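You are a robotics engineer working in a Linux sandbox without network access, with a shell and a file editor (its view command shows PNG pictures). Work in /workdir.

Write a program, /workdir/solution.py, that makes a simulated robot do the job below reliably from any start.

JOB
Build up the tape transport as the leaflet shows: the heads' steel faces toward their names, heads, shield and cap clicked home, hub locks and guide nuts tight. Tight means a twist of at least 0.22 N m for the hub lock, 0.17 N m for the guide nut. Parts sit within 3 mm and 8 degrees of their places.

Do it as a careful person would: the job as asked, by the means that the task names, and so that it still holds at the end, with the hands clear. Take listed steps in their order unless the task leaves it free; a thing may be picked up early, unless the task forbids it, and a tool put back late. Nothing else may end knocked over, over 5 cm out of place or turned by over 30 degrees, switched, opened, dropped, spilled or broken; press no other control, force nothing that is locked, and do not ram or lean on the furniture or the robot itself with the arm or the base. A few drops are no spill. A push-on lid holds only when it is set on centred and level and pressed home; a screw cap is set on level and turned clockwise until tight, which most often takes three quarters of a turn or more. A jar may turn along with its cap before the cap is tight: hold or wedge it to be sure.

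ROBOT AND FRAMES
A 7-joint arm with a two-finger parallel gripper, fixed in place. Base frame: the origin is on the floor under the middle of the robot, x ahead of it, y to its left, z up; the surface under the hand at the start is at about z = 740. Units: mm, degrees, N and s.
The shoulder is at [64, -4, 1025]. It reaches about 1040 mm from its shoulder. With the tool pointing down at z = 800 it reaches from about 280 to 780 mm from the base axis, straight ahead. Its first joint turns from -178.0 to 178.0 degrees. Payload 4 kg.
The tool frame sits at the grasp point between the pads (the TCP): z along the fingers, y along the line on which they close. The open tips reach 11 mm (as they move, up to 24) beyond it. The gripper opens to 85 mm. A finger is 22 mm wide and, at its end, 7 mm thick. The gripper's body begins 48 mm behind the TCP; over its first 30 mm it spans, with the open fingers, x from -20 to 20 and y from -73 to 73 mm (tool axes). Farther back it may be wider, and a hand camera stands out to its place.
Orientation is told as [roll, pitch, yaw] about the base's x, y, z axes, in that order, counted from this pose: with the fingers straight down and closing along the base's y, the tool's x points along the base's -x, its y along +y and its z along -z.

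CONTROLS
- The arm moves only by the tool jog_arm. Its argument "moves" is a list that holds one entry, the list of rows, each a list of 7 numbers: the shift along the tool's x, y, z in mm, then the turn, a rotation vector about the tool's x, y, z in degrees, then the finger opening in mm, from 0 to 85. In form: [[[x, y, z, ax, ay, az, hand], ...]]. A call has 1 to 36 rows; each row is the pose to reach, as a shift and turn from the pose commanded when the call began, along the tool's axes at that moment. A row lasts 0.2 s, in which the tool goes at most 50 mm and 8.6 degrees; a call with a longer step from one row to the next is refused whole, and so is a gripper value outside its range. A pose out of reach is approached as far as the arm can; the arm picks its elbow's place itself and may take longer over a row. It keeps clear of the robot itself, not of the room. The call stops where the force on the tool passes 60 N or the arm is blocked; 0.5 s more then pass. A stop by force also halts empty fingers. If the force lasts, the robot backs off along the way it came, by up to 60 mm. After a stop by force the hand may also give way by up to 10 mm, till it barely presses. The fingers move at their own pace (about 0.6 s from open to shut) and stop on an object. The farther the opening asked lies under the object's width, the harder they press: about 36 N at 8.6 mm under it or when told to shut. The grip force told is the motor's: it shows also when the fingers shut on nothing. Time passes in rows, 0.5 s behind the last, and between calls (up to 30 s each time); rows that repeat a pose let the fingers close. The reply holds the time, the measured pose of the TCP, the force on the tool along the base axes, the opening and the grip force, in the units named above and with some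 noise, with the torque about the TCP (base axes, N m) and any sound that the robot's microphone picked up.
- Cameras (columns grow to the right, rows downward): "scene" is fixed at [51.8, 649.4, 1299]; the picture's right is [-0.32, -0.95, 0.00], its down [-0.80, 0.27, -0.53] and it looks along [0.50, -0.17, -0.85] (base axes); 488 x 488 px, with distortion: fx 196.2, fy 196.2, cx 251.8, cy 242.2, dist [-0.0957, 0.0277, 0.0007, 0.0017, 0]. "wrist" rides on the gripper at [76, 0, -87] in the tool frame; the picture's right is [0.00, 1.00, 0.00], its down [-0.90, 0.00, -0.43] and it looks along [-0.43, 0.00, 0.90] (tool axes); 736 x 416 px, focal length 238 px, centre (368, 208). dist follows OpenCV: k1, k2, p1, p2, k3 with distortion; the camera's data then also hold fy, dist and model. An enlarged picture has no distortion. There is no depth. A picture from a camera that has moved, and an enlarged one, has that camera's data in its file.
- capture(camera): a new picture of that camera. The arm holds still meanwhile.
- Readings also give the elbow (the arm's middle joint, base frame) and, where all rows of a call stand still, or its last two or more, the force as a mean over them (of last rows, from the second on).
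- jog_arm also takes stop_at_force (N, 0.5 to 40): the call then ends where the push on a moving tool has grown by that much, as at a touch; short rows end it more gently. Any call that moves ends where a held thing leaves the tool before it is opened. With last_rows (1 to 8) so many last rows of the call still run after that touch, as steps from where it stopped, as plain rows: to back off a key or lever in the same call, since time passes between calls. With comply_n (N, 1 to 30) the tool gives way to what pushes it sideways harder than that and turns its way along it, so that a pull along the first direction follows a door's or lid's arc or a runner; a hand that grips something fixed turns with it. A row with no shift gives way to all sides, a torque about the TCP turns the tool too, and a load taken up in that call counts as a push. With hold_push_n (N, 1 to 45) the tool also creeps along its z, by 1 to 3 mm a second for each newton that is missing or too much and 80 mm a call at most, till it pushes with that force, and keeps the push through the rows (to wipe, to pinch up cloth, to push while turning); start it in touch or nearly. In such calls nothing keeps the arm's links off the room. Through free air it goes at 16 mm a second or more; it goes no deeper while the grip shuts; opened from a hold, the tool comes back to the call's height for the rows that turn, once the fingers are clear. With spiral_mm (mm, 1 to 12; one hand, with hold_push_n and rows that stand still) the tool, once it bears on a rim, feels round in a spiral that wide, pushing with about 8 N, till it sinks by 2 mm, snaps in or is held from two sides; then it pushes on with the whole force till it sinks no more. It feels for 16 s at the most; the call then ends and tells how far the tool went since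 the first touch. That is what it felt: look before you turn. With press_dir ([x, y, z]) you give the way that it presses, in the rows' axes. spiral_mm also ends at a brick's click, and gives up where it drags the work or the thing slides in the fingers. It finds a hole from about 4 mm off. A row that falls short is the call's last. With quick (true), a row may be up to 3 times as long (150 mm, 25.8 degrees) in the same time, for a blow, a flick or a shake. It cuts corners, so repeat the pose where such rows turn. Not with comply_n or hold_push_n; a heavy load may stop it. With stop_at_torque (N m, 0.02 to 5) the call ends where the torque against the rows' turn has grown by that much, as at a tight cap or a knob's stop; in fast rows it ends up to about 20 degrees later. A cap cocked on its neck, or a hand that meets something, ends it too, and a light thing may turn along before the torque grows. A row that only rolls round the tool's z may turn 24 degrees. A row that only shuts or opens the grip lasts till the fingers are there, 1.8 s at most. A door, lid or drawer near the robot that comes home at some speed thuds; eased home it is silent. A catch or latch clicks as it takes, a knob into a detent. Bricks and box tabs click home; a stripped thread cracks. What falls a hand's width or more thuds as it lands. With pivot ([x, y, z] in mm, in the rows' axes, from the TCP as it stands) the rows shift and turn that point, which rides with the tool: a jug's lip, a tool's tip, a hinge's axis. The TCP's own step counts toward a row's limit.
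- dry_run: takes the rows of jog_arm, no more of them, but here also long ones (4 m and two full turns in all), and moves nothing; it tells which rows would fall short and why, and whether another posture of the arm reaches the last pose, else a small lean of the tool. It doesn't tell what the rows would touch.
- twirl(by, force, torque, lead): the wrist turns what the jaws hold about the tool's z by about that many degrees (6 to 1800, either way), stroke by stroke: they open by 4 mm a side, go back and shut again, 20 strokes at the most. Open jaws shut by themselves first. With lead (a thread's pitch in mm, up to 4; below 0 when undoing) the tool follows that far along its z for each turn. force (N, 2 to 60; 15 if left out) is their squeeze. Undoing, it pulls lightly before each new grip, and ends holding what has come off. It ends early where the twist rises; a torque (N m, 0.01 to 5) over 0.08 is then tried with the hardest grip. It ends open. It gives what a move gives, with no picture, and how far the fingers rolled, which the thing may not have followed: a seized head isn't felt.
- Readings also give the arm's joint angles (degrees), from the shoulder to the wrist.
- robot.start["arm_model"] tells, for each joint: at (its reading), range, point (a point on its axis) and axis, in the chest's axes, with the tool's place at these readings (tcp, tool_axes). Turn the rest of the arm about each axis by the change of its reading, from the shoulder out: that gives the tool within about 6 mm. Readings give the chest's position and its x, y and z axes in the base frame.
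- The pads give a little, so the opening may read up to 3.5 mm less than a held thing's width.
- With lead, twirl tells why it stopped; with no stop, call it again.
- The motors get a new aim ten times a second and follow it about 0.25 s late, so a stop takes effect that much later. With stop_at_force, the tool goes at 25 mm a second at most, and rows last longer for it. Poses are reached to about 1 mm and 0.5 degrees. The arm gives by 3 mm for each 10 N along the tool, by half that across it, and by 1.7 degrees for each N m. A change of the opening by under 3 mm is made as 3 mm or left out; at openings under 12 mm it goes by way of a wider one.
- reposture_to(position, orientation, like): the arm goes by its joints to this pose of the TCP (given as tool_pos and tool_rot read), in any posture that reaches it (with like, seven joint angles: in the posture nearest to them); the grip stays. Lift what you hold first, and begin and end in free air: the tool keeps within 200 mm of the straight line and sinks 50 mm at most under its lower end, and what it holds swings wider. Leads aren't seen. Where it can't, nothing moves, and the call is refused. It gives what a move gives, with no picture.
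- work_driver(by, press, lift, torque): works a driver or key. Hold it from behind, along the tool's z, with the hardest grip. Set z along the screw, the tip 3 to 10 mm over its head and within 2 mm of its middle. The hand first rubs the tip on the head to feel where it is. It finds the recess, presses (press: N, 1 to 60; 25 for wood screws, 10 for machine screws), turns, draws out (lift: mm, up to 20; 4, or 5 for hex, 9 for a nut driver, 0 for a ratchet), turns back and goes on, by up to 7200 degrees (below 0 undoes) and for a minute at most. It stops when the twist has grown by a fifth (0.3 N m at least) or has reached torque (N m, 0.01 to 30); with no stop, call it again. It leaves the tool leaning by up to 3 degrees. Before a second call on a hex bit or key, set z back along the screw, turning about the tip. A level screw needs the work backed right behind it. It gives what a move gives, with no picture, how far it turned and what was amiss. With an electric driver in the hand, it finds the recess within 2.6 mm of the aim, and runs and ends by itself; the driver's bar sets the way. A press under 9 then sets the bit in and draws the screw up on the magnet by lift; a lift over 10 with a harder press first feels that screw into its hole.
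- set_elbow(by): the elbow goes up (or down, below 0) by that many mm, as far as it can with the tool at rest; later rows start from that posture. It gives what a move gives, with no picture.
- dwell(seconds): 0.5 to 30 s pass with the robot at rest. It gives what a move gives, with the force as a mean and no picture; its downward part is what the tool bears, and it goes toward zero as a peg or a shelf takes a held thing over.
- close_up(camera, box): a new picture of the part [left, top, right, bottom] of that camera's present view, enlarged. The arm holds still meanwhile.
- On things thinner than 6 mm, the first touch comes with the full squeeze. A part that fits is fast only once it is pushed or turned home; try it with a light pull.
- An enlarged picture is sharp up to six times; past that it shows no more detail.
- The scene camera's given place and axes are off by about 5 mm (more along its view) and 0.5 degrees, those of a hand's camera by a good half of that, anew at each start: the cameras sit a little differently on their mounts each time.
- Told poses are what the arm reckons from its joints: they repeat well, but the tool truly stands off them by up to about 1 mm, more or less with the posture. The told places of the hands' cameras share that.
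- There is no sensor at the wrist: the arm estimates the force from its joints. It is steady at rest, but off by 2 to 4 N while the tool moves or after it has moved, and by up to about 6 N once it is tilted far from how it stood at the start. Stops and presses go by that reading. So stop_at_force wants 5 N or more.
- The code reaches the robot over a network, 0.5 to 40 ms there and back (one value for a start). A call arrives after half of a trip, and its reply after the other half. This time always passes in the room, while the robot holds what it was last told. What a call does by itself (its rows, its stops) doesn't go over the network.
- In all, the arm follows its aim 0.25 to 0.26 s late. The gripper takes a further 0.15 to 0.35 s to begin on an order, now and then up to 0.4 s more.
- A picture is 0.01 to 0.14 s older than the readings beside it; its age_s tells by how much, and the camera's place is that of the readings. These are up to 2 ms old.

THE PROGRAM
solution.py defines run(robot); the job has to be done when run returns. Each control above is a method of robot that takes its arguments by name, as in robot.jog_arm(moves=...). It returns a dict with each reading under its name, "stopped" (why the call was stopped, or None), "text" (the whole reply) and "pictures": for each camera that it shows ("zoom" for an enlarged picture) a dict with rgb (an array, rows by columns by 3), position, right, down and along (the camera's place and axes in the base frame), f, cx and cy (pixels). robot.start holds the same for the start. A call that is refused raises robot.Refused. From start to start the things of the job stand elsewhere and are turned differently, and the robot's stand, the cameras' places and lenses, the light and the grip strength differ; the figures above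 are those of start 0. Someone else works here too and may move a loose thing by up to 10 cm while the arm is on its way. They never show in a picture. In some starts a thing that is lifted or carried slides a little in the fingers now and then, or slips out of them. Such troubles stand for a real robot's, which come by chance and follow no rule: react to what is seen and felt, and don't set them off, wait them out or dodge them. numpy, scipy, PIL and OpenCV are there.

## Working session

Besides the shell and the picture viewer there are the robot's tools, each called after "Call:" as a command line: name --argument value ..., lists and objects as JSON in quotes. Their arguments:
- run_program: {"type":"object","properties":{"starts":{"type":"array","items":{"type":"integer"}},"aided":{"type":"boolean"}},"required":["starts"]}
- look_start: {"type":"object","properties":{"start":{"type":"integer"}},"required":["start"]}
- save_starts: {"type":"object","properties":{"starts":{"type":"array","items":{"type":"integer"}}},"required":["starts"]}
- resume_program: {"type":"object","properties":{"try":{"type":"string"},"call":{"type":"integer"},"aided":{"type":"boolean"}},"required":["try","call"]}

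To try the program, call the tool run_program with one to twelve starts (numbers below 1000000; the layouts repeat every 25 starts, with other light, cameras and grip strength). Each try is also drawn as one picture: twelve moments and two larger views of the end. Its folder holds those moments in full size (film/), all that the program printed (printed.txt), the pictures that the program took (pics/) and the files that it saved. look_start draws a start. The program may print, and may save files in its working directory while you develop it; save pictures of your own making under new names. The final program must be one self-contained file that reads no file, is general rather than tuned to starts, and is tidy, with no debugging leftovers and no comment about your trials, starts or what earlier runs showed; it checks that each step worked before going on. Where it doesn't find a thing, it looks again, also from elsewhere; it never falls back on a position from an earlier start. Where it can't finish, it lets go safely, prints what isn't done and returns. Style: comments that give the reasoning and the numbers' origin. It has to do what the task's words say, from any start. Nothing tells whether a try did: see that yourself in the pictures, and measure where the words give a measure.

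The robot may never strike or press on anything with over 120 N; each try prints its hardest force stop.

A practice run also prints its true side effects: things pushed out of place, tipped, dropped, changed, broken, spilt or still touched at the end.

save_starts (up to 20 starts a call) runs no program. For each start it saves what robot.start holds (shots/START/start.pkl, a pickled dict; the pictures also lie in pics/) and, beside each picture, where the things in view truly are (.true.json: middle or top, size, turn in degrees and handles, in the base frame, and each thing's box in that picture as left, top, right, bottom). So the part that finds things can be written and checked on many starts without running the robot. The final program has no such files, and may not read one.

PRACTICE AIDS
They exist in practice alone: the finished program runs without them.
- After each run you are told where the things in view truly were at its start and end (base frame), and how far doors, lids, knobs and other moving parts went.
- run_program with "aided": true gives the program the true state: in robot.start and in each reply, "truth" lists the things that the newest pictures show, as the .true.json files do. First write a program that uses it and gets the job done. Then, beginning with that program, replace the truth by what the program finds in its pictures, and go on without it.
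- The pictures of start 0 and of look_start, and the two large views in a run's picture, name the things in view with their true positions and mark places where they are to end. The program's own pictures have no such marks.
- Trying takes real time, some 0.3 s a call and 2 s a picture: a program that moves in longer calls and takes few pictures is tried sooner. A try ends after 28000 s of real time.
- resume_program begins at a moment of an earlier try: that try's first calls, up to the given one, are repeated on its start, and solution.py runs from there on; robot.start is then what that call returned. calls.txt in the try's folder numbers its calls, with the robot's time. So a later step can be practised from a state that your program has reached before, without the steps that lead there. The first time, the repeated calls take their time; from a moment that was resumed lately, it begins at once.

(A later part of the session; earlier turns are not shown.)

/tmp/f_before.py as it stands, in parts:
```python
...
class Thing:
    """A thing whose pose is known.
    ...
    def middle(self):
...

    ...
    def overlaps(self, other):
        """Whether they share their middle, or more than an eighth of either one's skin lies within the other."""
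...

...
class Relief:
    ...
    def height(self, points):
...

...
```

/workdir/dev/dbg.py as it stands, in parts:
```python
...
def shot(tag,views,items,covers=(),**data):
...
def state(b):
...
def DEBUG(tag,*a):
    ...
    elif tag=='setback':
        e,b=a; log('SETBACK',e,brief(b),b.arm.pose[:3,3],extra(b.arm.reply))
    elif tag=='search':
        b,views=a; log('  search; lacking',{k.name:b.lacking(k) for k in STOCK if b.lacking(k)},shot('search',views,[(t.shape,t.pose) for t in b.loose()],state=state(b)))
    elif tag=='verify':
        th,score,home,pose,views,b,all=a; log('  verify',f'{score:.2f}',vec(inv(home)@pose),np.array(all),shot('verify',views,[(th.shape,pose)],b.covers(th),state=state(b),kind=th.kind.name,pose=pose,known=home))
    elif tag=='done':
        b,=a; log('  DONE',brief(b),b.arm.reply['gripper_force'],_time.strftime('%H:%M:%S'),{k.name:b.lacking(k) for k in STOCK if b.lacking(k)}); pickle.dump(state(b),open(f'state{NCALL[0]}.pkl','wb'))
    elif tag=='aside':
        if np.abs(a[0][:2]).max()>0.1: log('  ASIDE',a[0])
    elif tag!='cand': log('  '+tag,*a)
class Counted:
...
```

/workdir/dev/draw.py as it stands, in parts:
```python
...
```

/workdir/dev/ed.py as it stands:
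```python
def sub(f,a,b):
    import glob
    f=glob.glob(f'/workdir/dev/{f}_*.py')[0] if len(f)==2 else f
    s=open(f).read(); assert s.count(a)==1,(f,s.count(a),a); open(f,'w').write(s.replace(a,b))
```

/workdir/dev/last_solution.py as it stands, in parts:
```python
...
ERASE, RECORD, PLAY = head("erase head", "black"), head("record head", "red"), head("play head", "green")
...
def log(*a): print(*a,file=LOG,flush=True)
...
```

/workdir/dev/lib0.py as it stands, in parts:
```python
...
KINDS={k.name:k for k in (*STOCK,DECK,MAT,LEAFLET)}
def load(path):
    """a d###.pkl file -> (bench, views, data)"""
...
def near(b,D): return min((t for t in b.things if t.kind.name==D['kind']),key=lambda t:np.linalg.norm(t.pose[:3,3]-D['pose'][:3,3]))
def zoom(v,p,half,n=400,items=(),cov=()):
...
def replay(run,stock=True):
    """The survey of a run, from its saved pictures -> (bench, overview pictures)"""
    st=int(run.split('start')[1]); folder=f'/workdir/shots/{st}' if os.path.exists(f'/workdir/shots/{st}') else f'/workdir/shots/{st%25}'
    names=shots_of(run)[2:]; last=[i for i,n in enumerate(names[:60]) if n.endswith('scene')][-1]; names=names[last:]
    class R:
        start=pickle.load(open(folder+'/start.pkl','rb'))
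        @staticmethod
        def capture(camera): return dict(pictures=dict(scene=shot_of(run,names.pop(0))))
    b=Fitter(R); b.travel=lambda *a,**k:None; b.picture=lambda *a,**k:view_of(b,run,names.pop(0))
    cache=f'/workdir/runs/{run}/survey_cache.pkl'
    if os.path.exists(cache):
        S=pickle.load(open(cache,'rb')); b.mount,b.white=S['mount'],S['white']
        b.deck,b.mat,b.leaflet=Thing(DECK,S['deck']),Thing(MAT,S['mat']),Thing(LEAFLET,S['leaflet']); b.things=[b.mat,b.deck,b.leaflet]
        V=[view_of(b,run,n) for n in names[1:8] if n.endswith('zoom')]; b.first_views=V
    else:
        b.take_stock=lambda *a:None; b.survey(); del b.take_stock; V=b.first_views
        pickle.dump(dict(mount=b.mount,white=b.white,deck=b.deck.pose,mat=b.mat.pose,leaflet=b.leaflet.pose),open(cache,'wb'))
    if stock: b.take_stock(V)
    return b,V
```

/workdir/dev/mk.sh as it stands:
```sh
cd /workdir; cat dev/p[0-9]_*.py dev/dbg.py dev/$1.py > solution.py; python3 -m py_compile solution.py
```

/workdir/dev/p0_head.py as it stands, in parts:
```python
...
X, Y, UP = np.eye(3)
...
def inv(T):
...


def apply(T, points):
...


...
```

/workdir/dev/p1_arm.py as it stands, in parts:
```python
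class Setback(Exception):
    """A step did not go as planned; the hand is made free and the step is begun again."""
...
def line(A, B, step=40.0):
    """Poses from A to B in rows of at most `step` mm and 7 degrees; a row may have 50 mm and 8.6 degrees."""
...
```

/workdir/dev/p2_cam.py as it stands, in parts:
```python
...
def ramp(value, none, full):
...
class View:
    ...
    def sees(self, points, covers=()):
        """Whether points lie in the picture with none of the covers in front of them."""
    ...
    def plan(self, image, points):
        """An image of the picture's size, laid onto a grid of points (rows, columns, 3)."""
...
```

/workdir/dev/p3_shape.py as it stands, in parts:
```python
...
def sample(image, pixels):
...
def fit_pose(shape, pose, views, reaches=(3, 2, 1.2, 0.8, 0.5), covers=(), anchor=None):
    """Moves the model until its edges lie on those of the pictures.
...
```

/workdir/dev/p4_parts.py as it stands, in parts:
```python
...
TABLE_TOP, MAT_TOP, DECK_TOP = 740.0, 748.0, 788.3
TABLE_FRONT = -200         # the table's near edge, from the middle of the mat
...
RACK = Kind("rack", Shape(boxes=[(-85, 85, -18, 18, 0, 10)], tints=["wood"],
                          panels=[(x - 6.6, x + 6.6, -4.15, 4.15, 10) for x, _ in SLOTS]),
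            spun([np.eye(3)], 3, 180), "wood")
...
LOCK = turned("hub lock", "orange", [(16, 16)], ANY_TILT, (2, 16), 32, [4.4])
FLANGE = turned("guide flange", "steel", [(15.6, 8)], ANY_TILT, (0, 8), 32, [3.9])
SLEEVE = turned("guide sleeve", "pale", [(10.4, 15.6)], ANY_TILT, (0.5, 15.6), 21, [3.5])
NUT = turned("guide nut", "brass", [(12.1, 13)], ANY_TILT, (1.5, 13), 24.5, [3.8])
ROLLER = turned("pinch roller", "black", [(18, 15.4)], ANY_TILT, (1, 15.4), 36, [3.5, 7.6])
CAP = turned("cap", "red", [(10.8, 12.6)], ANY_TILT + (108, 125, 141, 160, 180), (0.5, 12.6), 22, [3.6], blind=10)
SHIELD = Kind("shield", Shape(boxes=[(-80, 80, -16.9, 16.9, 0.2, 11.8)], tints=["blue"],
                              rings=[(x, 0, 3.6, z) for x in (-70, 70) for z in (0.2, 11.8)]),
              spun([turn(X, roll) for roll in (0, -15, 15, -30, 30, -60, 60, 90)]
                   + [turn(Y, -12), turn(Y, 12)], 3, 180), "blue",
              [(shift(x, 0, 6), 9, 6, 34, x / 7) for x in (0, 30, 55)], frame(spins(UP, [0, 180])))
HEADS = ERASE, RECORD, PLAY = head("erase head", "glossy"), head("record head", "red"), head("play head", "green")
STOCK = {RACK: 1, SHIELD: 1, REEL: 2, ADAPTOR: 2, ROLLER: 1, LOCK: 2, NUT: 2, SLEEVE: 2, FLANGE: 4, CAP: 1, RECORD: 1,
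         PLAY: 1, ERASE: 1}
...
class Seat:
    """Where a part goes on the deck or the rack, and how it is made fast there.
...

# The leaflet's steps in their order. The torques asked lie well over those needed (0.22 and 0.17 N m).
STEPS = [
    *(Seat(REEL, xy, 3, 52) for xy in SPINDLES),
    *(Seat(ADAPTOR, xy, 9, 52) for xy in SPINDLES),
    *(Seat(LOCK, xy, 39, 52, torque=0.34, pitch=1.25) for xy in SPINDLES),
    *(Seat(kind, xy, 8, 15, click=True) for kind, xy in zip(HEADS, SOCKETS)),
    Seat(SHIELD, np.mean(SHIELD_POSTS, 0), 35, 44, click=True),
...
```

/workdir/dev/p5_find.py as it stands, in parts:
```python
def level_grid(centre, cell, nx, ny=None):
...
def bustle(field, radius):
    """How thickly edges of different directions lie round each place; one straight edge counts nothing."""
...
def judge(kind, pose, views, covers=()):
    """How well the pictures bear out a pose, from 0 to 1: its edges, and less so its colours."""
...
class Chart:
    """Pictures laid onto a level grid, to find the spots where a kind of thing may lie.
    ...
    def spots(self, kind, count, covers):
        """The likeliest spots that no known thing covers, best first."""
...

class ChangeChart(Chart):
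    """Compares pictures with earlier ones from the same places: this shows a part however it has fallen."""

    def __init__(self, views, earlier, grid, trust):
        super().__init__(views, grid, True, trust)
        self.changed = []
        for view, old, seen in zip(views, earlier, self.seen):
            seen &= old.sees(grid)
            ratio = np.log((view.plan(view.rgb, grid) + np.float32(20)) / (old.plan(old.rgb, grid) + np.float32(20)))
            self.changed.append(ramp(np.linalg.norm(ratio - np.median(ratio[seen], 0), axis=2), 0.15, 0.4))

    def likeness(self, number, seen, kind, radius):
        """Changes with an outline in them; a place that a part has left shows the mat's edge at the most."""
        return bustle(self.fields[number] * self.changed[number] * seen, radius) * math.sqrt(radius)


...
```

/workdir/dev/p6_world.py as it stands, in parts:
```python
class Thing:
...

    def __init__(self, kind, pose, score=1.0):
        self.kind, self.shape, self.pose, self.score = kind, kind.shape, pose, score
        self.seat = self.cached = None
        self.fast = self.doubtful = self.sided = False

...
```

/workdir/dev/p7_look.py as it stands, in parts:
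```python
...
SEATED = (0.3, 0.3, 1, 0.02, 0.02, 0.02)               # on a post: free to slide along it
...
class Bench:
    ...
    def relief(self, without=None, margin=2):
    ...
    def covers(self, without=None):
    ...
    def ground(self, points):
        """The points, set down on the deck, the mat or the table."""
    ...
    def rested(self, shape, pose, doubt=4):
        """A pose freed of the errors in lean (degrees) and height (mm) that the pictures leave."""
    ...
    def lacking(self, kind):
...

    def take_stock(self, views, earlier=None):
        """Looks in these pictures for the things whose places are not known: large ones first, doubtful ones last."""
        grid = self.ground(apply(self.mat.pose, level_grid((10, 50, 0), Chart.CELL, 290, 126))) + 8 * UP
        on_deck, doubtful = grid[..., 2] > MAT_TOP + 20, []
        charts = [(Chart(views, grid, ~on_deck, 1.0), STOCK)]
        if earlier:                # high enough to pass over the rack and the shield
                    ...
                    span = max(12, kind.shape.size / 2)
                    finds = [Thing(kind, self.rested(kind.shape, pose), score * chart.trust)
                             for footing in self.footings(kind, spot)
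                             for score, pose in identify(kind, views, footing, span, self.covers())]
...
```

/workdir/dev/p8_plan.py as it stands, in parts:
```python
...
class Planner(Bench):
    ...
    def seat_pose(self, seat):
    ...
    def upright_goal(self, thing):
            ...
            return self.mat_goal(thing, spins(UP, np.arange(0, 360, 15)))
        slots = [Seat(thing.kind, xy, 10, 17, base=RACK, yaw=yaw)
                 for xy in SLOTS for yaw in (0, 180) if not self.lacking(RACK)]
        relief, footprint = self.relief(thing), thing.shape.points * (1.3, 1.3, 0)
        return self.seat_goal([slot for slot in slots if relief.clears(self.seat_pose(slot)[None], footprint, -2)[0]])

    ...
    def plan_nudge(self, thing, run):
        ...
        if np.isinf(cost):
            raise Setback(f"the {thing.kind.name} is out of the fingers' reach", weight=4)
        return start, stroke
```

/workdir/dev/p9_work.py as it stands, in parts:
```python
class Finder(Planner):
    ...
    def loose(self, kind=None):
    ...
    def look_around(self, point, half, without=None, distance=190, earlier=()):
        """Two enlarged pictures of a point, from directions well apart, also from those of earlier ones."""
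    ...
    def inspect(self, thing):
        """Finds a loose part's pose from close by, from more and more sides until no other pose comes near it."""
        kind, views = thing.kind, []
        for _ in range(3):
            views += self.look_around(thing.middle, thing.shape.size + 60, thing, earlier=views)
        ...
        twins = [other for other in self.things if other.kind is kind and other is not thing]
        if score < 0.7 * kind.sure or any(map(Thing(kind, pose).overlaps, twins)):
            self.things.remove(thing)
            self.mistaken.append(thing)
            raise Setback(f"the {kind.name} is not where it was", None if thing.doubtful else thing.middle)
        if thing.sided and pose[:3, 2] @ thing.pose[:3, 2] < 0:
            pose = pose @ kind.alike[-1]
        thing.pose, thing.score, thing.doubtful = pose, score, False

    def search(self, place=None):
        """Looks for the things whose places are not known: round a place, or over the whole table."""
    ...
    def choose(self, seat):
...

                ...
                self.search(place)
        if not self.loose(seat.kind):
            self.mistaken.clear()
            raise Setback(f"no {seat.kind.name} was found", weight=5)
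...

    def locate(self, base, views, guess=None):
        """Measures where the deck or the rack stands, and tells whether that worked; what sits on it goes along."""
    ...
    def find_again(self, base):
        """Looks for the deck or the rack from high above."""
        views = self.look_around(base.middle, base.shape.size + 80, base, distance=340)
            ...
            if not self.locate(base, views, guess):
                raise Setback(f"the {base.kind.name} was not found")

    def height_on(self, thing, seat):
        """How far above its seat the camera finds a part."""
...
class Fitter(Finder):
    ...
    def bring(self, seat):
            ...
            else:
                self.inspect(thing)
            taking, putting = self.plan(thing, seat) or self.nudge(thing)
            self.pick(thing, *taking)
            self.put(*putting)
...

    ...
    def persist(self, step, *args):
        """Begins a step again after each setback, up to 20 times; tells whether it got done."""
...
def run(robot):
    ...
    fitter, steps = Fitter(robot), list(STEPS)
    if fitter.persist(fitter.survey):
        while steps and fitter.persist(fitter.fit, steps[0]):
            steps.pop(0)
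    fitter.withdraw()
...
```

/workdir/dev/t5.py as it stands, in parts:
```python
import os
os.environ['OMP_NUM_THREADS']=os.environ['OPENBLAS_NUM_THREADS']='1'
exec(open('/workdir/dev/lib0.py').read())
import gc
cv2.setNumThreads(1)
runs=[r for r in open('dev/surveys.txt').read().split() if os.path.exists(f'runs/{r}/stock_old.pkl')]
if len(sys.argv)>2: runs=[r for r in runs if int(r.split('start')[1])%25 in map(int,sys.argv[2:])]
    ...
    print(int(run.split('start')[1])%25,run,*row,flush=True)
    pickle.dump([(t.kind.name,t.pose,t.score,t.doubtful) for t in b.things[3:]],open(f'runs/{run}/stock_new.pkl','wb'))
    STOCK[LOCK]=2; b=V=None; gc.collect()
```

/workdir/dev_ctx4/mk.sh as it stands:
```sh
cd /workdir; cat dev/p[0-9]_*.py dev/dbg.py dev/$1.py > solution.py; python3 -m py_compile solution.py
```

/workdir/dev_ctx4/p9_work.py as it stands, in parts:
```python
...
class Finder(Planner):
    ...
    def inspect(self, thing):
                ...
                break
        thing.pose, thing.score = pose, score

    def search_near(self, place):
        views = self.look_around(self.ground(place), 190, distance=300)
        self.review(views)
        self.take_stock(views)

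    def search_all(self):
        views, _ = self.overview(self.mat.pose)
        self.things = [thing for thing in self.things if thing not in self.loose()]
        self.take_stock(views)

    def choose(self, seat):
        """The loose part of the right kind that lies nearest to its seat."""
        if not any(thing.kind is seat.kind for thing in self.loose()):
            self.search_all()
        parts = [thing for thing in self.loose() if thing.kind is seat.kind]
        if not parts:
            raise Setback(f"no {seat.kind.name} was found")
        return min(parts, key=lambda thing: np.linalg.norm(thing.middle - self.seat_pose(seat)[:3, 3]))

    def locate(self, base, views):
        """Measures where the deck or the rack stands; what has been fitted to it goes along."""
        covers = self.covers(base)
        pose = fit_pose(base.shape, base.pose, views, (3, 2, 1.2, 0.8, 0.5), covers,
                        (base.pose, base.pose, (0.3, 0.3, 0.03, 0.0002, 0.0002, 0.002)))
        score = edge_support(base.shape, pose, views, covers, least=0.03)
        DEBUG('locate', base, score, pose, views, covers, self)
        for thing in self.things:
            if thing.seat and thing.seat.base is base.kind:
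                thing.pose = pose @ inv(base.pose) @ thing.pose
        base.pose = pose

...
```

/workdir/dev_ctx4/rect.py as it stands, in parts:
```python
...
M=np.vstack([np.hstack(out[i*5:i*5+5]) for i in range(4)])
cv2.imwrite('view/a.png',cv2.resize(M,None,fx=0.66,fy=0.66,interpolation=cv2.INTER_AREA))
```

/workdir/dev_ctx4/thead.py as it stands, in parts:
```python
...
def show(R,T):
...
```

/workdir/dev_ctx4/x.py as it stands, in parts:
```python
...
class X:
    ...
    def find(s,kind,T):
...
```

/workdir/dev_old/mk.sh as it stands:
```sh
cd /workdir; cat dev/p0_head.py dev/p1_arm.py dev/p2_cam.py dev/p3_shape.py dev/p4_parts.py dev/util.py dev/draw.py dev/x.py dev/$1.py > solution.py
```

```bash
cd /workdir; cat dev/p9_work.py | sed -n 1,150p | grep -n DEBUG; python3 - <<'EOF'
exec(open('dev/ed.py').read())
sub('p5','''class ChangeChart(Chart):
    """Compares pictures with earlier ones from the same places: this shows a part however it has fallen."""

    def __init__(self, views, earlier, grid, trust):
        super().__init__(views, grid, True, trust)
        self.changed = []
        for view, old, seen in zip(views, earlier, self.seen):
            seen &= old.sees(grid)
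            ratio = np.log((view.plan(view.rgb, grid) + np.float32(20)) / (old.plan(old.rgb, grid) + np.float32(20)))
            self.changed.append(ramp(np.linalg.norm(ratio - np.median(ratio[seen], 0), axis=2), 0.15, 0.4))

    def likeness(self, number, seen, kind, radius):
        """Changes with an outline in them; a place that a part has left shows the mat's edge at the most."""
        return bustle(self.fields[number] * self.changed[number] * seen, radius) * math.sqrt(radius)
''','''class OutlineChart(Chart):
    """Goes by outlines alone: this shows a part whatever its attitude and its colour in that light."""

    def likeness(self, number, seen, kind, radius):
        return bustle(self.fields[number] * seen, radius) * math.sqrt(radius)


class ChangeChart(OutlineChart):
    """Heeds only the outlines that earlier pictures from the same places did not show."""

    def __init__(self, views, earlier, grid, trust):
        super().__init__(views, grid, True, trust)
        for view, old, seen, field in zip(views, earlier, self.seen, self.fields):
            seen &= old.sees(grid)
            ratio = np.log((view.plan(view.rgb, grid) + np.float32(20)) / (old.plan(old.rgb, grid) + np.float32(20)))
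            field *= ramp(np.linalg.norm(ratio - np.median(ratio[seen], 0), axis=2), 0.15, 0.4)
''')
sub('p7','''    def take_stock(self, views, earlier=None):
        """Looks in these pictures for the things whose places are not known: large ones first, doubtful ones last."""
        grid = self.ground(apply(self.mat.pose, level_grid((10, 50, 0), Chart.CELL, 290, 126))) + 8 * UP
        on_deck''','''    def work_area(self):
        """A grid over the table from its front edge to the leaflet, at the height of a small part's middle."""
        return self.ground(apply(self.mat.pose, level_grid((10, 50, 0), Chart.CELL, 290, 126))) + 8 * UP

    def strays(self, views):
        """Spots where these pictures show an outline that no known thing accounts for, the clearest first."""
        grid = self.work_area()
        clear = self.relief(margin=7).height(grid) < MAT_TOP + 1
        return OutlineChart(views, grid, clear, 1.0).spots(ERASE, 6, self.covers())

    def take_stock(self, views, earlier=None):
        """Looks in these pictures for the things whose places are not known: large ones first, doubtful ones last."""
        grid = self.work_area()
        on_deck''')
sub('p7','''                    finds = [Thing(kind, self.rested(kind.shape, pose), score * chart.trust)
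''','''                    finds = [Thing(kind, self.rested(kind.shape, pose, 15 if kind is RACK else 4), score * chart.trust)
''')
EOF
cat > dev/t6.py <<'EOF'
import os
os.environ['OMP_NUM_THREADS']=os.environ['OPENBLAS_NUM_THREADS']='1'
exec(open('/workdir/dev/lib0.py').read())
import gc,random
cv2.setNumThreads(1); random.seed(1)
runs=[r for r in open('dev/surveys.txt').read().split() if os.path.exists(f'runs/{r}/stock_old.pkl')]
runs=[r for r in runs if int(r.split('start')[1])>=100]+['060_start21','060_start22']
for run in runs[int(sys.argv[1])::2]:
    f=f'runs/{run}/stock_new.pkl'; b,V=replay(run,False); S=pickle.load(open(f if os.path.exists(f) else f.replace('new','old'),'rb'))
    T=[Thing(KINDS[n],T,s) for n,T,s,d in S]; base=list(b.things); row=[]
    for t in [t for t in T if t.kind in (*HEADS,CAP)]+random.sample([t for t in T if t.kind in (SLEEVE,FLANGE,NUT,LOCK,ROLLER)],3):
        b.things=base+[u for u in T if u is not t]; sp=b.strays(V)
        row.append(t.kind.name.split()[0 if t.kind in HEADS else -1]+':'+str(next((i for i,p in enumerate(sp) if np.hypot(*(p-t.middle)[:2])<30),'X')))
    b.things=base+T
    print(run,*row,[tuple(int(a) for a in apply(inv(b.mat.pose),p)[:2]) for p in b.strays(V)],flush=True)
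    b=V=None; gc.collect()
EOF
time (python3 dev/t6.py 0 > /tmp/s0.txt 2>&1 & python3 dev/t6.py 1 > /tmp/s1.txt 2>&1; wait); cat /tmp/s0.txt /tmp/s1.txt
```

```text
42:                DEBUG('review', thing.kind.name, round(score, 2), round(thing.score, 2), (pose - thing.pose)[:3, 3])
69:            DEBUG('inspect', thing, score, pose, views, self, rival)
89:        DEBUG('search', self, views)
118:        DEBUG('locate', base, score, pose, views, covers, self)
143:        DEBUG('verify', thing, score, home, pose, views, self, [round(s, 2) for s, _ in found])
060_start100 record:0 play:1 erase:1 cap:0 nut:0 flange:1 lock:1 [(-455, 209), (572, -202), (588, -186), (544, -202), (-453, 231), (-397, 245)]
060_start102 cap:0 record:1 erase:2 play:1 nut:0 lock:1 flange:1 [(-457, 208), (550, -201), (-381, 286), (426, 292), (-447, 228), (-367, 250)]
060_start105 cap:1 play:1 erase:X record:1 flange:1 flange:1 sleeve:1 [(-453, 211), (-365, 249), (-451, 233), (-379, 287), (564, -202), (590, -180)]
059_start107 cap:1 record:0 play:X erase:X nut:0 lock:1 flange:1 [(-457, 207), (-447, 227), (-367, 249), (-395, 245), (-379, 287), (428, 289)]
059_start109 record:0 play:1 erase:X cap:1 roller:0 flange:1 flange:1 [(-454, 212), (-404, 244), (555, -201), (-388, 286), (-382, 246), (425, 290)]
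059_start111 cap:1 record:0 erase:2 play:1 flange:1 roller:0 flange:1 [(-457, 207), (554, -202), (-447, 227), (-399, 245), (-365, 251), (428, 291)]
059_start113 cap:2 record:0 play:X erase:1 sleeve:0 nut:0 lock:1 [(-457, 209), (550, -202), (-381, 285), (424, 289), (-453, 231), (-397, 243)]
059_start120 record:1 play:1 cap:1 erase:1 sleeve:0 roller:0 flange:1 [(-459, 207), (-389, 285), (-405, 245), (583, -185), (-455, 229), (567, -201)]
060_start22 cap:1 record:1 play:1 erase:X roller:0 flange:1 flange:1 [(-455, 209), (590, -186), (-375, 247), (-397, 245), (-381, 285), (-451, 231)]
060_start101 play:1 record:1 erase:1 cap:0 lock:1 flange:1 lock:1 [(-460, 207), (-450, 227), (-438, 205), (541, -202), (425, 293), (-366, 251)]
060_start103 erase:1 cap:1 play:3 record:0 nut:0 lock:1 flange:1 [(-456, 210), (-380, 288), (-366, 250), (557, -201), (-396, 246), (589, -177)]
059_start106 play:1 erase:2 record:0 cap:0 flange:2 sleeve:1 flange:2 [(-457, 210), (428, 290), (-397, 248), (-453, 232), (-379, 288), (-367, 250)]
060_start108 cap:1 record:0 play:3 erase:0 nut:0 lock:1 flange:1 [(-453, 214), (428, 296), (-397, 246), (-469, 198), (574, -191), (-451, 236)]
059_start110 cap:1 play:1 record:2 erase:1 roller:0 sleeve:0 flange:2 [(-459, 207), (552, -202), (-449, 227), (-401, 245), (-385, 285), (-379, 247)]
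059_start112 cap:1 record:0 play:2 erase:0 nut:0 roller:0 flange:0 [(46, 271), (160, 265), (426, 289), (584, -184), (570, -202), (124, 281)]
059_start114 record:1 play:1 erase:1 cap:1 nut:0 nut:0 lock:1 [(-458, 207), (565, -194), (583, -174), (-448, 227), (423, 291), (-368, 247)]
060_start21 record:0 play:1 erase:2 cap:1 sleeve:1 roller:0 flange:1 [(-457, 207), (554, -202), (-399, 247), (-365, 249), (-447, 227), (-383, 285)]
real	1m17.341s
user	2m23.416s
sys	0m1.250s
```

```bash
cd /workdir; cat > dev/t.py <<'EOF'
exec(open('/workdir/dev/lib0.py').read())
tiles=[]
for run,name in (('060_start105','erase head'),('059_start107','play head'),('059_start107','erase head'),('059_start109','erase head'),('059_start113','play head'),('060_start22','erase head')):
    f=f'runs/{run}/stock_new.pkl'; b,V=replay(run,False); S=pickle.load(open(f if os.path.exists(f) else f.replace('new','old'),'rb'))
    T=[Thing(KINDS[n],T,s) for n,T,s,d in S]; t=next(t for t in T if t.kind.name==name); b.things+=[u for u in T if u is not t]
    grid=b.work_area(); clear=b.relief(margin=7).height(grid)<MAT_TOP+1
    ch=OutlineChart(V,grid,clear,1); sp=ch.spots(ERASE,30,b.covers())
    print(run,name,len(sp),[i for i,p in enumerate(sp) if np.hypot(*(p-t.middle)[:2])<30])
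    r,c=np.unravel_index(np.linalg.norm((grid-t.middle)[...,:2],axis=2).argmin(),grid.shape[:2])
    print('  ',[ (int(s[r,c]), round(float(ch.likeness(i,s.astype(np.float32),ERASE,ERASE.shape.size/4)[max(r-5,0):r+6,c-5:c+6].max()),2)) for i,s in enumerate(ch.seen)])
    tiles.append(zoom(V[0],t.middle,60,250))
cv2.imwrite('view/a.png',np.hstack(tiles))
EOF
python3 dev/t.py
```

```text
060_start105 erase head 30 [9, 20]
   [(1, 0.97), (0, 0.0), (0, 0.0), (0, 0.08), (0, 0.0), (0, 0.0)]
059_start107 play head 30 [14]
   [(1, 0.9), (0, 0.0), (0, 0.0), (0, 0.0), (0, 0.0), (0, 0.0)]
059_start107 erase head 30 [6, 10, 18, 20, 24]
   [(1, 1.03), (0, 0.0), (0, 0.0), (1, 1.22), (0, 0.0), (0, 0.0)]
059_start109 erase head 30 [7, 23]
   [(1, 1.1), (0, 0.0), (0, 0.0), (0, 0.0), (0, 0.0), (0, 0.0)]
059_start113 play head 30 [10]
   [(1, 1.02), (0, 0.0), (0, 0.0), (0, 0.14), (0, 0.0), (0, 0.0)]
060_start22 erase head 30 [9, 19]
   [(1, 0.99), (0, 0.42), (0, 0.0), (0, 0.0), (0, 0.0), (0, 0.0)]
```

View /workdir/view/a.png

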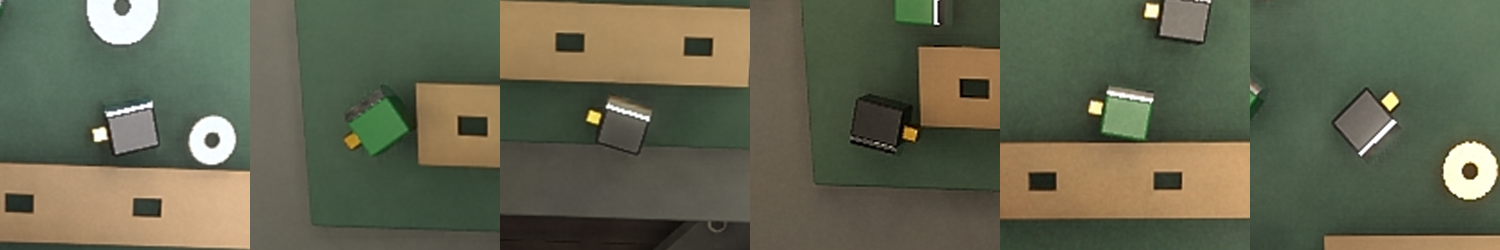

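```bash
cd /workdir; python3 - <<'EOF'
exec(open('dev/ed.py').read())
sub('p7','''        """Spots where these pictures show an outline that no known thing accounts for, the clearest first."""
        grid = self.work_area()
        clear = self.relief(margin=7).height(grid) < MAT_TOP + 1
        return OutlineChart(views, grid, clear, 1.0).spots(ERASE, 6, self.covers())
''','''        """Spots where these pictures show an outline that no known thing accounts for, the clearest first.

        A look from close by takes in 70 mm to all sides, so a rag's many folds count as two or three spots.
        """
        grid, spots = self.work_area(), []
        bare = self.relief(margin=7).height(grid) < MAT_TOP + 1
        bare &= apply(inv(self.mat.pose), grid)[..., 1] > TABLE_FRONT + 12
        for spot in OutlineChart(views, grid, bare, 1.0).spots(ERASE, 30, self.covers()):
            if all(np.linalg.norm(spot - other) > 70 for other in spots):
                spots.append(spot)
        return spots[:7]
''')
sub('p8','''        slots = [Seat(thing.kind, xy, 10, 17, base=RACK, yaw=yaw)
                 for xy in SLOTS for yaw in (0, 180) if not self.lacking(RACK)]
''','''        slots = [slot for xy in SLOTS for slot in rack_seats(thing.kind, xy) if not self.lacking(RACK)]
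''')
sub('p8','''            raise Setback(f"the {thing.kind.name} is out of the fingers' reach", weight=4)''',
'''            raise Setback(f"the {thing.kind.name} is out of the fingers' reach", thing.middle, weight=4)''')
sub('p4','''# The leaflet's steps in their order.''','''def rack_seats(kind, xy):
    """The two ways in which a head can stand in a slot of the rack."""
    return [Seat(kind, xy, 10, 17, base=RACK, yaw=yaw) for yaw in (0, 180)]


# The leaflet's steps in their order.''')
sub('p9','''        """Finds a loose part's pose from close by, from more and more sides until no other pose comes near it."""
        kind, views = thing.kind, []
''','''        """Tells whether a loose part is there, and finds its pose: from more and more sides, until no other comes near."""
        kind, views, thing.doubtful = thing.kind, [], False
''')
sub('p9','''        if score < 0.7 * kind.sure or any(map(Thing(kind, pose).overlaps, twins)):
            self.things.remove(thing)
            self.mistaken.append(thing)
            raise Setback(f"the {kind.name} is not where it was", None if thing.doubtful else thing.middle)
''','''        likeliest = max(HEADS if kind in HEADS else [kind], key=lambda k: judge(k, pose, views, self.covers(thing)))
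        if score < 0.7 * kind.sure or likeliest is not kind or any(map(Thing(kind, pose).overlaps, twins)):
            self.things.remove(thing)
            self.mistaken.append(thing)
            return False
''')
sub('p9','''        thing.pose, thing.score, thing.doubtful = pose, score, False
''','''        thing.pose, thing.score = pose, score
        return True

    def dispel_doubts(self):
        """Inspects each doubtful find, as a mistaken one would stand in for the true part and hem in others."""
        for thing in self.loose():
            if thing.doubtful and thing in self.things:
                self.inspect(thing)

    def read_rack(self):
        """Looks from close by which heads stand in the rack, and which way round."""
        kinds = [kind for kind in HEADS if self.lacking(kind) or self.loose(kind)]
        rack = next((thing for thing in self.things if thing.kind is RACK), None)
        if not kinds or not rack:
            return
        views, covers = self.look_around(rack.middle, 150, rack, distance=220), []
        if not self.locate(rack, views):
            self.find_again(rack)
        for xy in SLOTS:
            finds = []
            for seat in [seat for kind in kinds for seat in rack_seats(kind, xy)]:
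                home, covers = self.seat_pose(seat), [(rack.shape, rack.pose)]
                pose = fit_pose(seat.kind.shape, home, views, (2, 1.2, 0.7), covers, (home, home, SEATED))
                finds.append(Thing(seat.kind, home, judge(seat.kind, pose, views, covers), seat))
            DEBUG('slot', [(find.kind.name, round(find.score, 2)) for find in finds], self, views)
            found = max(finds, key=lambda find: find.score)
            if found.score > 0.8 * found.kind.sure:
                for thing in self.loose():
                    if thing.kind is found.kind or thing.overlaps(found):
                        self.things.remove(thing)
                self.things.append(found)
''')
sub('p9','''views, covers = self.look_around(rack.middle, 150, rack, distance=220), []''','''views = self.look_around(rack.middle, 150, rack, distance=220)''')
sub('p6','''    def __init__(self, kind, pose, score=1.0):
        self.kind, self.shape, self.pose, self.score = kind, kind.shape, pose, score
        self.seat = self.cached = None
''','''    def __init__(self, kind, pose, score=1.0, seat=None):
        self.kind, self.shape, self.pose, self.score = kind, kind.shape, pose, score
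        self.seat, self.cached = seat, None
''')
s=open('dev/p9_work.py').read()
a=s.index("        DEBUG('search', self, views)"); b=s.index("        if not self.loose(seat.kind):\n            self.mistaken.clear()")
s=s[:a]+'''        DEBUG('search', self, views)
        return views

    def hunt(self, views, done, places=()):
        """Makes sure of what an overview has shown. Until `done`, then looks at what it leaves open and at more places."""
        self.read_rack()
        self.dispel_doubts()
        for place in () if done() else (*self.strays(views), *places):
            if not done() and np.hypot(*place[:2]) < 1000:
                self.search(place)
                self.dispel_doubts()

    def complete_stock(self):
        """A part that stayed unknown until its turn might be knocked by the hand meanwhile."""
        self.hunt(self.first_views, lambda: not any(map(self.lacking, STOCK)))

    def choose(self, seat):
        """The loose part of the right kind that lies nearest to its seat; those that gave trouble come last.

        One that fell onto the deck comes first, as it may lie in the others' way.
        """
        self.dispel_doubts()
        if not self.loose(seat.kind) or (self.lacking(seat.kind) and seat.kind in self.dropped):
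            ring = [(-250, 0), (250, 0), (0, -150), (0, 170), (-380, -120), (380, -120),
                    (-420, 140), (420, 140), (-560, 0), (560, 0)]
            self.hunt(self.search(), lambda: self.loose(seat.kind), apply(self.mat.pose, [(*xy, 0) for xy in ring]))
'''+s[b:]
open('dev/p9_work.py','w').write(s)
sub('p9','''            else:
                self.inspect(thing)
            taking''','''            elif not self.inspect(thing):
                raise Setback(f"the {seat.kind.name} is not where it was", thing.middle)
            taking''')
sub('p9','''    if fitter.persist(fitter.survey):
''','''    if fitter.persist(fitter.survey):
        fitter.persist(fitter.complete_stock)
''')
sub('dev/dbg.py' if False else '/workdir/dev/dbg.py',"    elif tag=='aside':","""    elif tag=='slot':
        log('  slot',a[0]); 
        if max(s for _,s in a[0])>0.2: shot('slot',a[2],[],state=state(a[1]))
    elif tag=='aside':""")
EOF
sed -n '/def inspect/,/def locate/p' dev/p9_work.py; grep -n "self.held = self.hold\|def loose" -A3 dev/p9_work.py
```

```text
    def inspect(self, thing):
        """Tells whether a loose part is there, and finds its pose: from more and more sides, until no other comes near."""
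        kind, views, thing.doubtful = thing.kind, [], False
        for _ in range(3):
            views += self.look_around(thing.middle, thing.shape.size + 60, thing, earlier=views)
            self.review(views[-2:], thing)
            (score, pose), *others = self.rank(thing, views)
            same = pose @ kind.alike
            rival = max((other for other, T in others if min(apart(T, U)[1] for U in same) > 25), default=0)
            DEBUG('inspect', thing, score, pose, views, self, rival)
            if score < 0.5 * kind.sure or score > max(1.25 * rival, 0.85 * kind.sure):
                break
        twins = [other for other in self.things if other.kind is kind and other is not thing]
        likeliest = max(HEADS if kind in HEADS else [kind], key=lambda k: judge(k, pose, views, self.covers(thing)))
        if score < 0.7 * kind.sure or likeliest is not kind or any(map(Thing(kind, pose).overlaps, twins)):
            self.things.remove(thing)
            self.mistaken.append(thing)
            return False
        if thing.sided and pose[:3, 2] @ thing.pose[:3, 2] < 0:
            pose = pose @ kind.alike[-1]
        thing.pose, thing.score = pose, score
        return True

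    def dispel_doubts(self):
        """Inspects each doubtful find, as a mistaken one would stand in for the true part and hem in others."""
        for thing in self.loose():
            if thing.doubtful and thing in self.things:
                self.inspect(thing)

    def read_rack(self):
        """Looks from close by which heads stand in the rack, and which way round."""
        kinds = [kind for kind in HEADS if self.lacking(kind) or self.loose(kind)]
        rack = next((thing for thing in self.things if thing.kind is RACK), None)
        if not kinds or not rack:
            return
        views = self.look_around(rack.middle, 150, rack, distance=220)
        if not self.locate(rack, views):
            self.find_again(rack)
        for xy in SLOTS:
            finds = []
            for seat in [seat for kind in kinds for seat in rack_seats(kind, xy)]:
                home, covers = self.seat_pose(seat), [(rack.shape, rack.pose)]
                pose = fit_pose(seat.kind.shape, home, views, (2, 1.2, 0.7), covers, (home, home, SEATED))
                finds.append(Thing(seat.kind, home, judge(seat.kind, pose, views, covers), seat))
            DEBUG('slot', [(find.kind.name, round(find.score, 2)) for find in finds], self, views)
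            found = max(finds, key=lambda find: find.score)
            if found.score > 0.8 * found.kind.sure:
                for thing in self.loose():
                    if thing.kind is found.kind or thing.overlaps(found):
                        self.things.remove(thing)
                self.things.append(found)

    def search(self, place=None):
        """Looks for the things whose places are not known: round a place, or over the whole table."""
        if place is None:
            views, earlier = self.overview(self.vantage)[0], self.first_views
        else:
            views, earlier = self.look_around(self.ground(place), 190, distance=300), None
        self.review(views)
        self.take_stock(views, earlier)
        DEBUG('search', self, views)
        return views

    def hunt(self, views, done, places=()):
        """Makes sure of what an overview has shown. Until `done`, then looks at what it leaves open and at more places."""
        self.read_rack()
        self.dispel_doubts()
        for place in () if done() else (*self.strays(views), *places):
            if not done() and np.hypot(*place[:2]) < 1000:
                self.search(place)
                self.dispel_doubts()

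    def complete_stock(self):
        """A part that stayed unknown until its turn might be knocked by the hand meanwhile."""
        self.hunt(self.first_views, lambda: not any(map(self.lacking, STOCK)))

    def choose(self, seat):
        """The loose part of the right kind that lies nearest to its seat; those that gave trouble come last.

        One that fell onto the deck comes first, as it may lie in the others' way.
        """
        self.dispel_doubts()
        if not self.loose(seat.kind) or (self.lacking(seat.kind) and seat.kind in self.dropped):
            ring = [(-250, 0), (250, 0), (0, -150), (0, 170), (-380, -120), (380, -120),
                    (-420, 140), (420, 140), (-560, 0), (560, 0)]
            self.hunt(self.search(), lambda: self.loose(seat.kind), apply(self.mat.pose, [(*xy, 0) for xy in ring]))
        if not self.loose(seat.kind):
            self.mistaken.clear()
            raise Setback(f"no {seat.kind.name} was found", weight=5)
        return min(self.loose(seat.kind), key=lambda thing: np.linalg.norm(thing.middle - self.seat_pose(seat)[:3, 3])
                   + 1000 * sum(np.linalg.norm(thing.middle - T[:3, 3]) < 45 for T in self.snags)
                   - 5000 * (thing.middle[2] > DECK_TOP - 4))

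    def locate(self, base, views, guess=None):
4:    def loose(self, kind=None):
5-        return [thing for thing in self.things if thing.kind.grips and thing is not self.held
6-                and kind in (None, thing.kind) and not (thing.seat and thing.seat.base is DECK)]
7-
```

```bash
cd /workdir; python3 - <<'EOF'
exec(open('dev/ed.py').read())
sub('p9','''        views = self.look_around(rack.middle, 150, rack, distance=220)
        if not self.locate(rack, views):
            self.find_again(rack)
        for xy in SLOTS:
            finds = []
            for seat in [seat for kind in kinds for seat in rack_seats(kind, xy)]:
                home, covers = self.seat_pose(seat), [(rack.shape, rack.pose)]
''','''        views, covers = self.find_again(rack), [(rack.shape, rack.pose)]
        for xy in SLOTS:
            finds = []
            for seat in [seat for kind in kinds for seat in rack_seats(kind, xy)]:
                home = self.seat_pose(seat)
''')
sub('p9','''        self.read_rack()
        self.dispel_doubts()
        for place''','''        with contextlib.suppress(Setback):       # the table can be searched all the same
            self.read_rack()
        self.dispel_doubts()
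        for place''')
sub('p9','''        """Looks for the deck or the rack from high above."""''','''        """Measures the deck or the rack anew from high above, and gives the pictures."""''')
sub('p9','''                raise Setback(f"the {base.kind.name} was not found")
''','''                raise Setback(f"the {base.kind.name} was not found")
        return views
''')
EOF
cat > dev/e17.py <<'EOF'
real_run=run
del STEPS[:6]; del STEPS[4:]
def run(robot):
    pickle.dump(robot.start,open('start.pkl','wb')); real_run(Counted(robot))
EOF
sh dev/mk.sh e17; cat > dev/t.py <<'EOF'
exec(open('/workdir/dev/lib0.py').read())
im=np.full((620,1300,3),255,np.uint8); P=lambda p:(int(p[0]+650),int(350-p[1]))
cv2.rectangle(im,P((-440,-160)),P((440,160)),(0,160,0),1); cv2.line(im,P((-650,-200)),P((650,-200)),(0,0,0),1)
cv2.rectangle(im,P((-570,-202)),P((590,302)),(200,200,200),1)
done=set()
for run in open('dev/surveys.txt').read().split()[::-1]:
    lay=int(run.split('start')[1])%25; f=f'runs/{run}/stock_new.pkl'; f=f if os.path.exists(f) else f.replace('new','old')
    if lay in done or not os.path.exists(f): continue
    done.add(lay); C=pickle.load(open(f'runs/{run}/survey_cache.pkl','rb')); M=inv(C['mat'])
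    cv2.polylines(im,[np.array([P(p) for p in apply(M@C['deck'],[(-180,-125,0),(180,-125,0),(180,125,0),(-180,125,0)])])],True,(170,170,170),1)
    cv2.line(im,*[P(p) for p in apply(M@C['leaflet'],[(-210,0,0),(210,0,0)])],(0,150,200),1)
    cv2.circle(im,P(M[:3,3]*(1,0,0)+(0,-240,0)),3,(0,0,0),-1)
    for n,T,s,d in pickle.load(open(f,'rb')):
        k=KINDS[n]; p=apply(M@T,k.shape.middle)
        col={'erase head':(0,0,0),'record head':(0,0,255),'play head':(0,180,0),'cap':(255,0,255),'shield':(255,0,0),'rack':(0,120,200)}.get(n,(150,150,150))
        if k in (SHIELD,RACK): cv2.line(im,*[P(q) for q in apply(M@T,[(-80,0,0),(80,0,0)])],col,1)
        else: cv2.circle(im,P(p),7 if k.shape.size>35 else 4,col,-1 if col!=(150,150,150) else 1)
cv2.imwrite('view/a.png',im)
EOF
python3 dev/t.py
```

```text
(no output)
```

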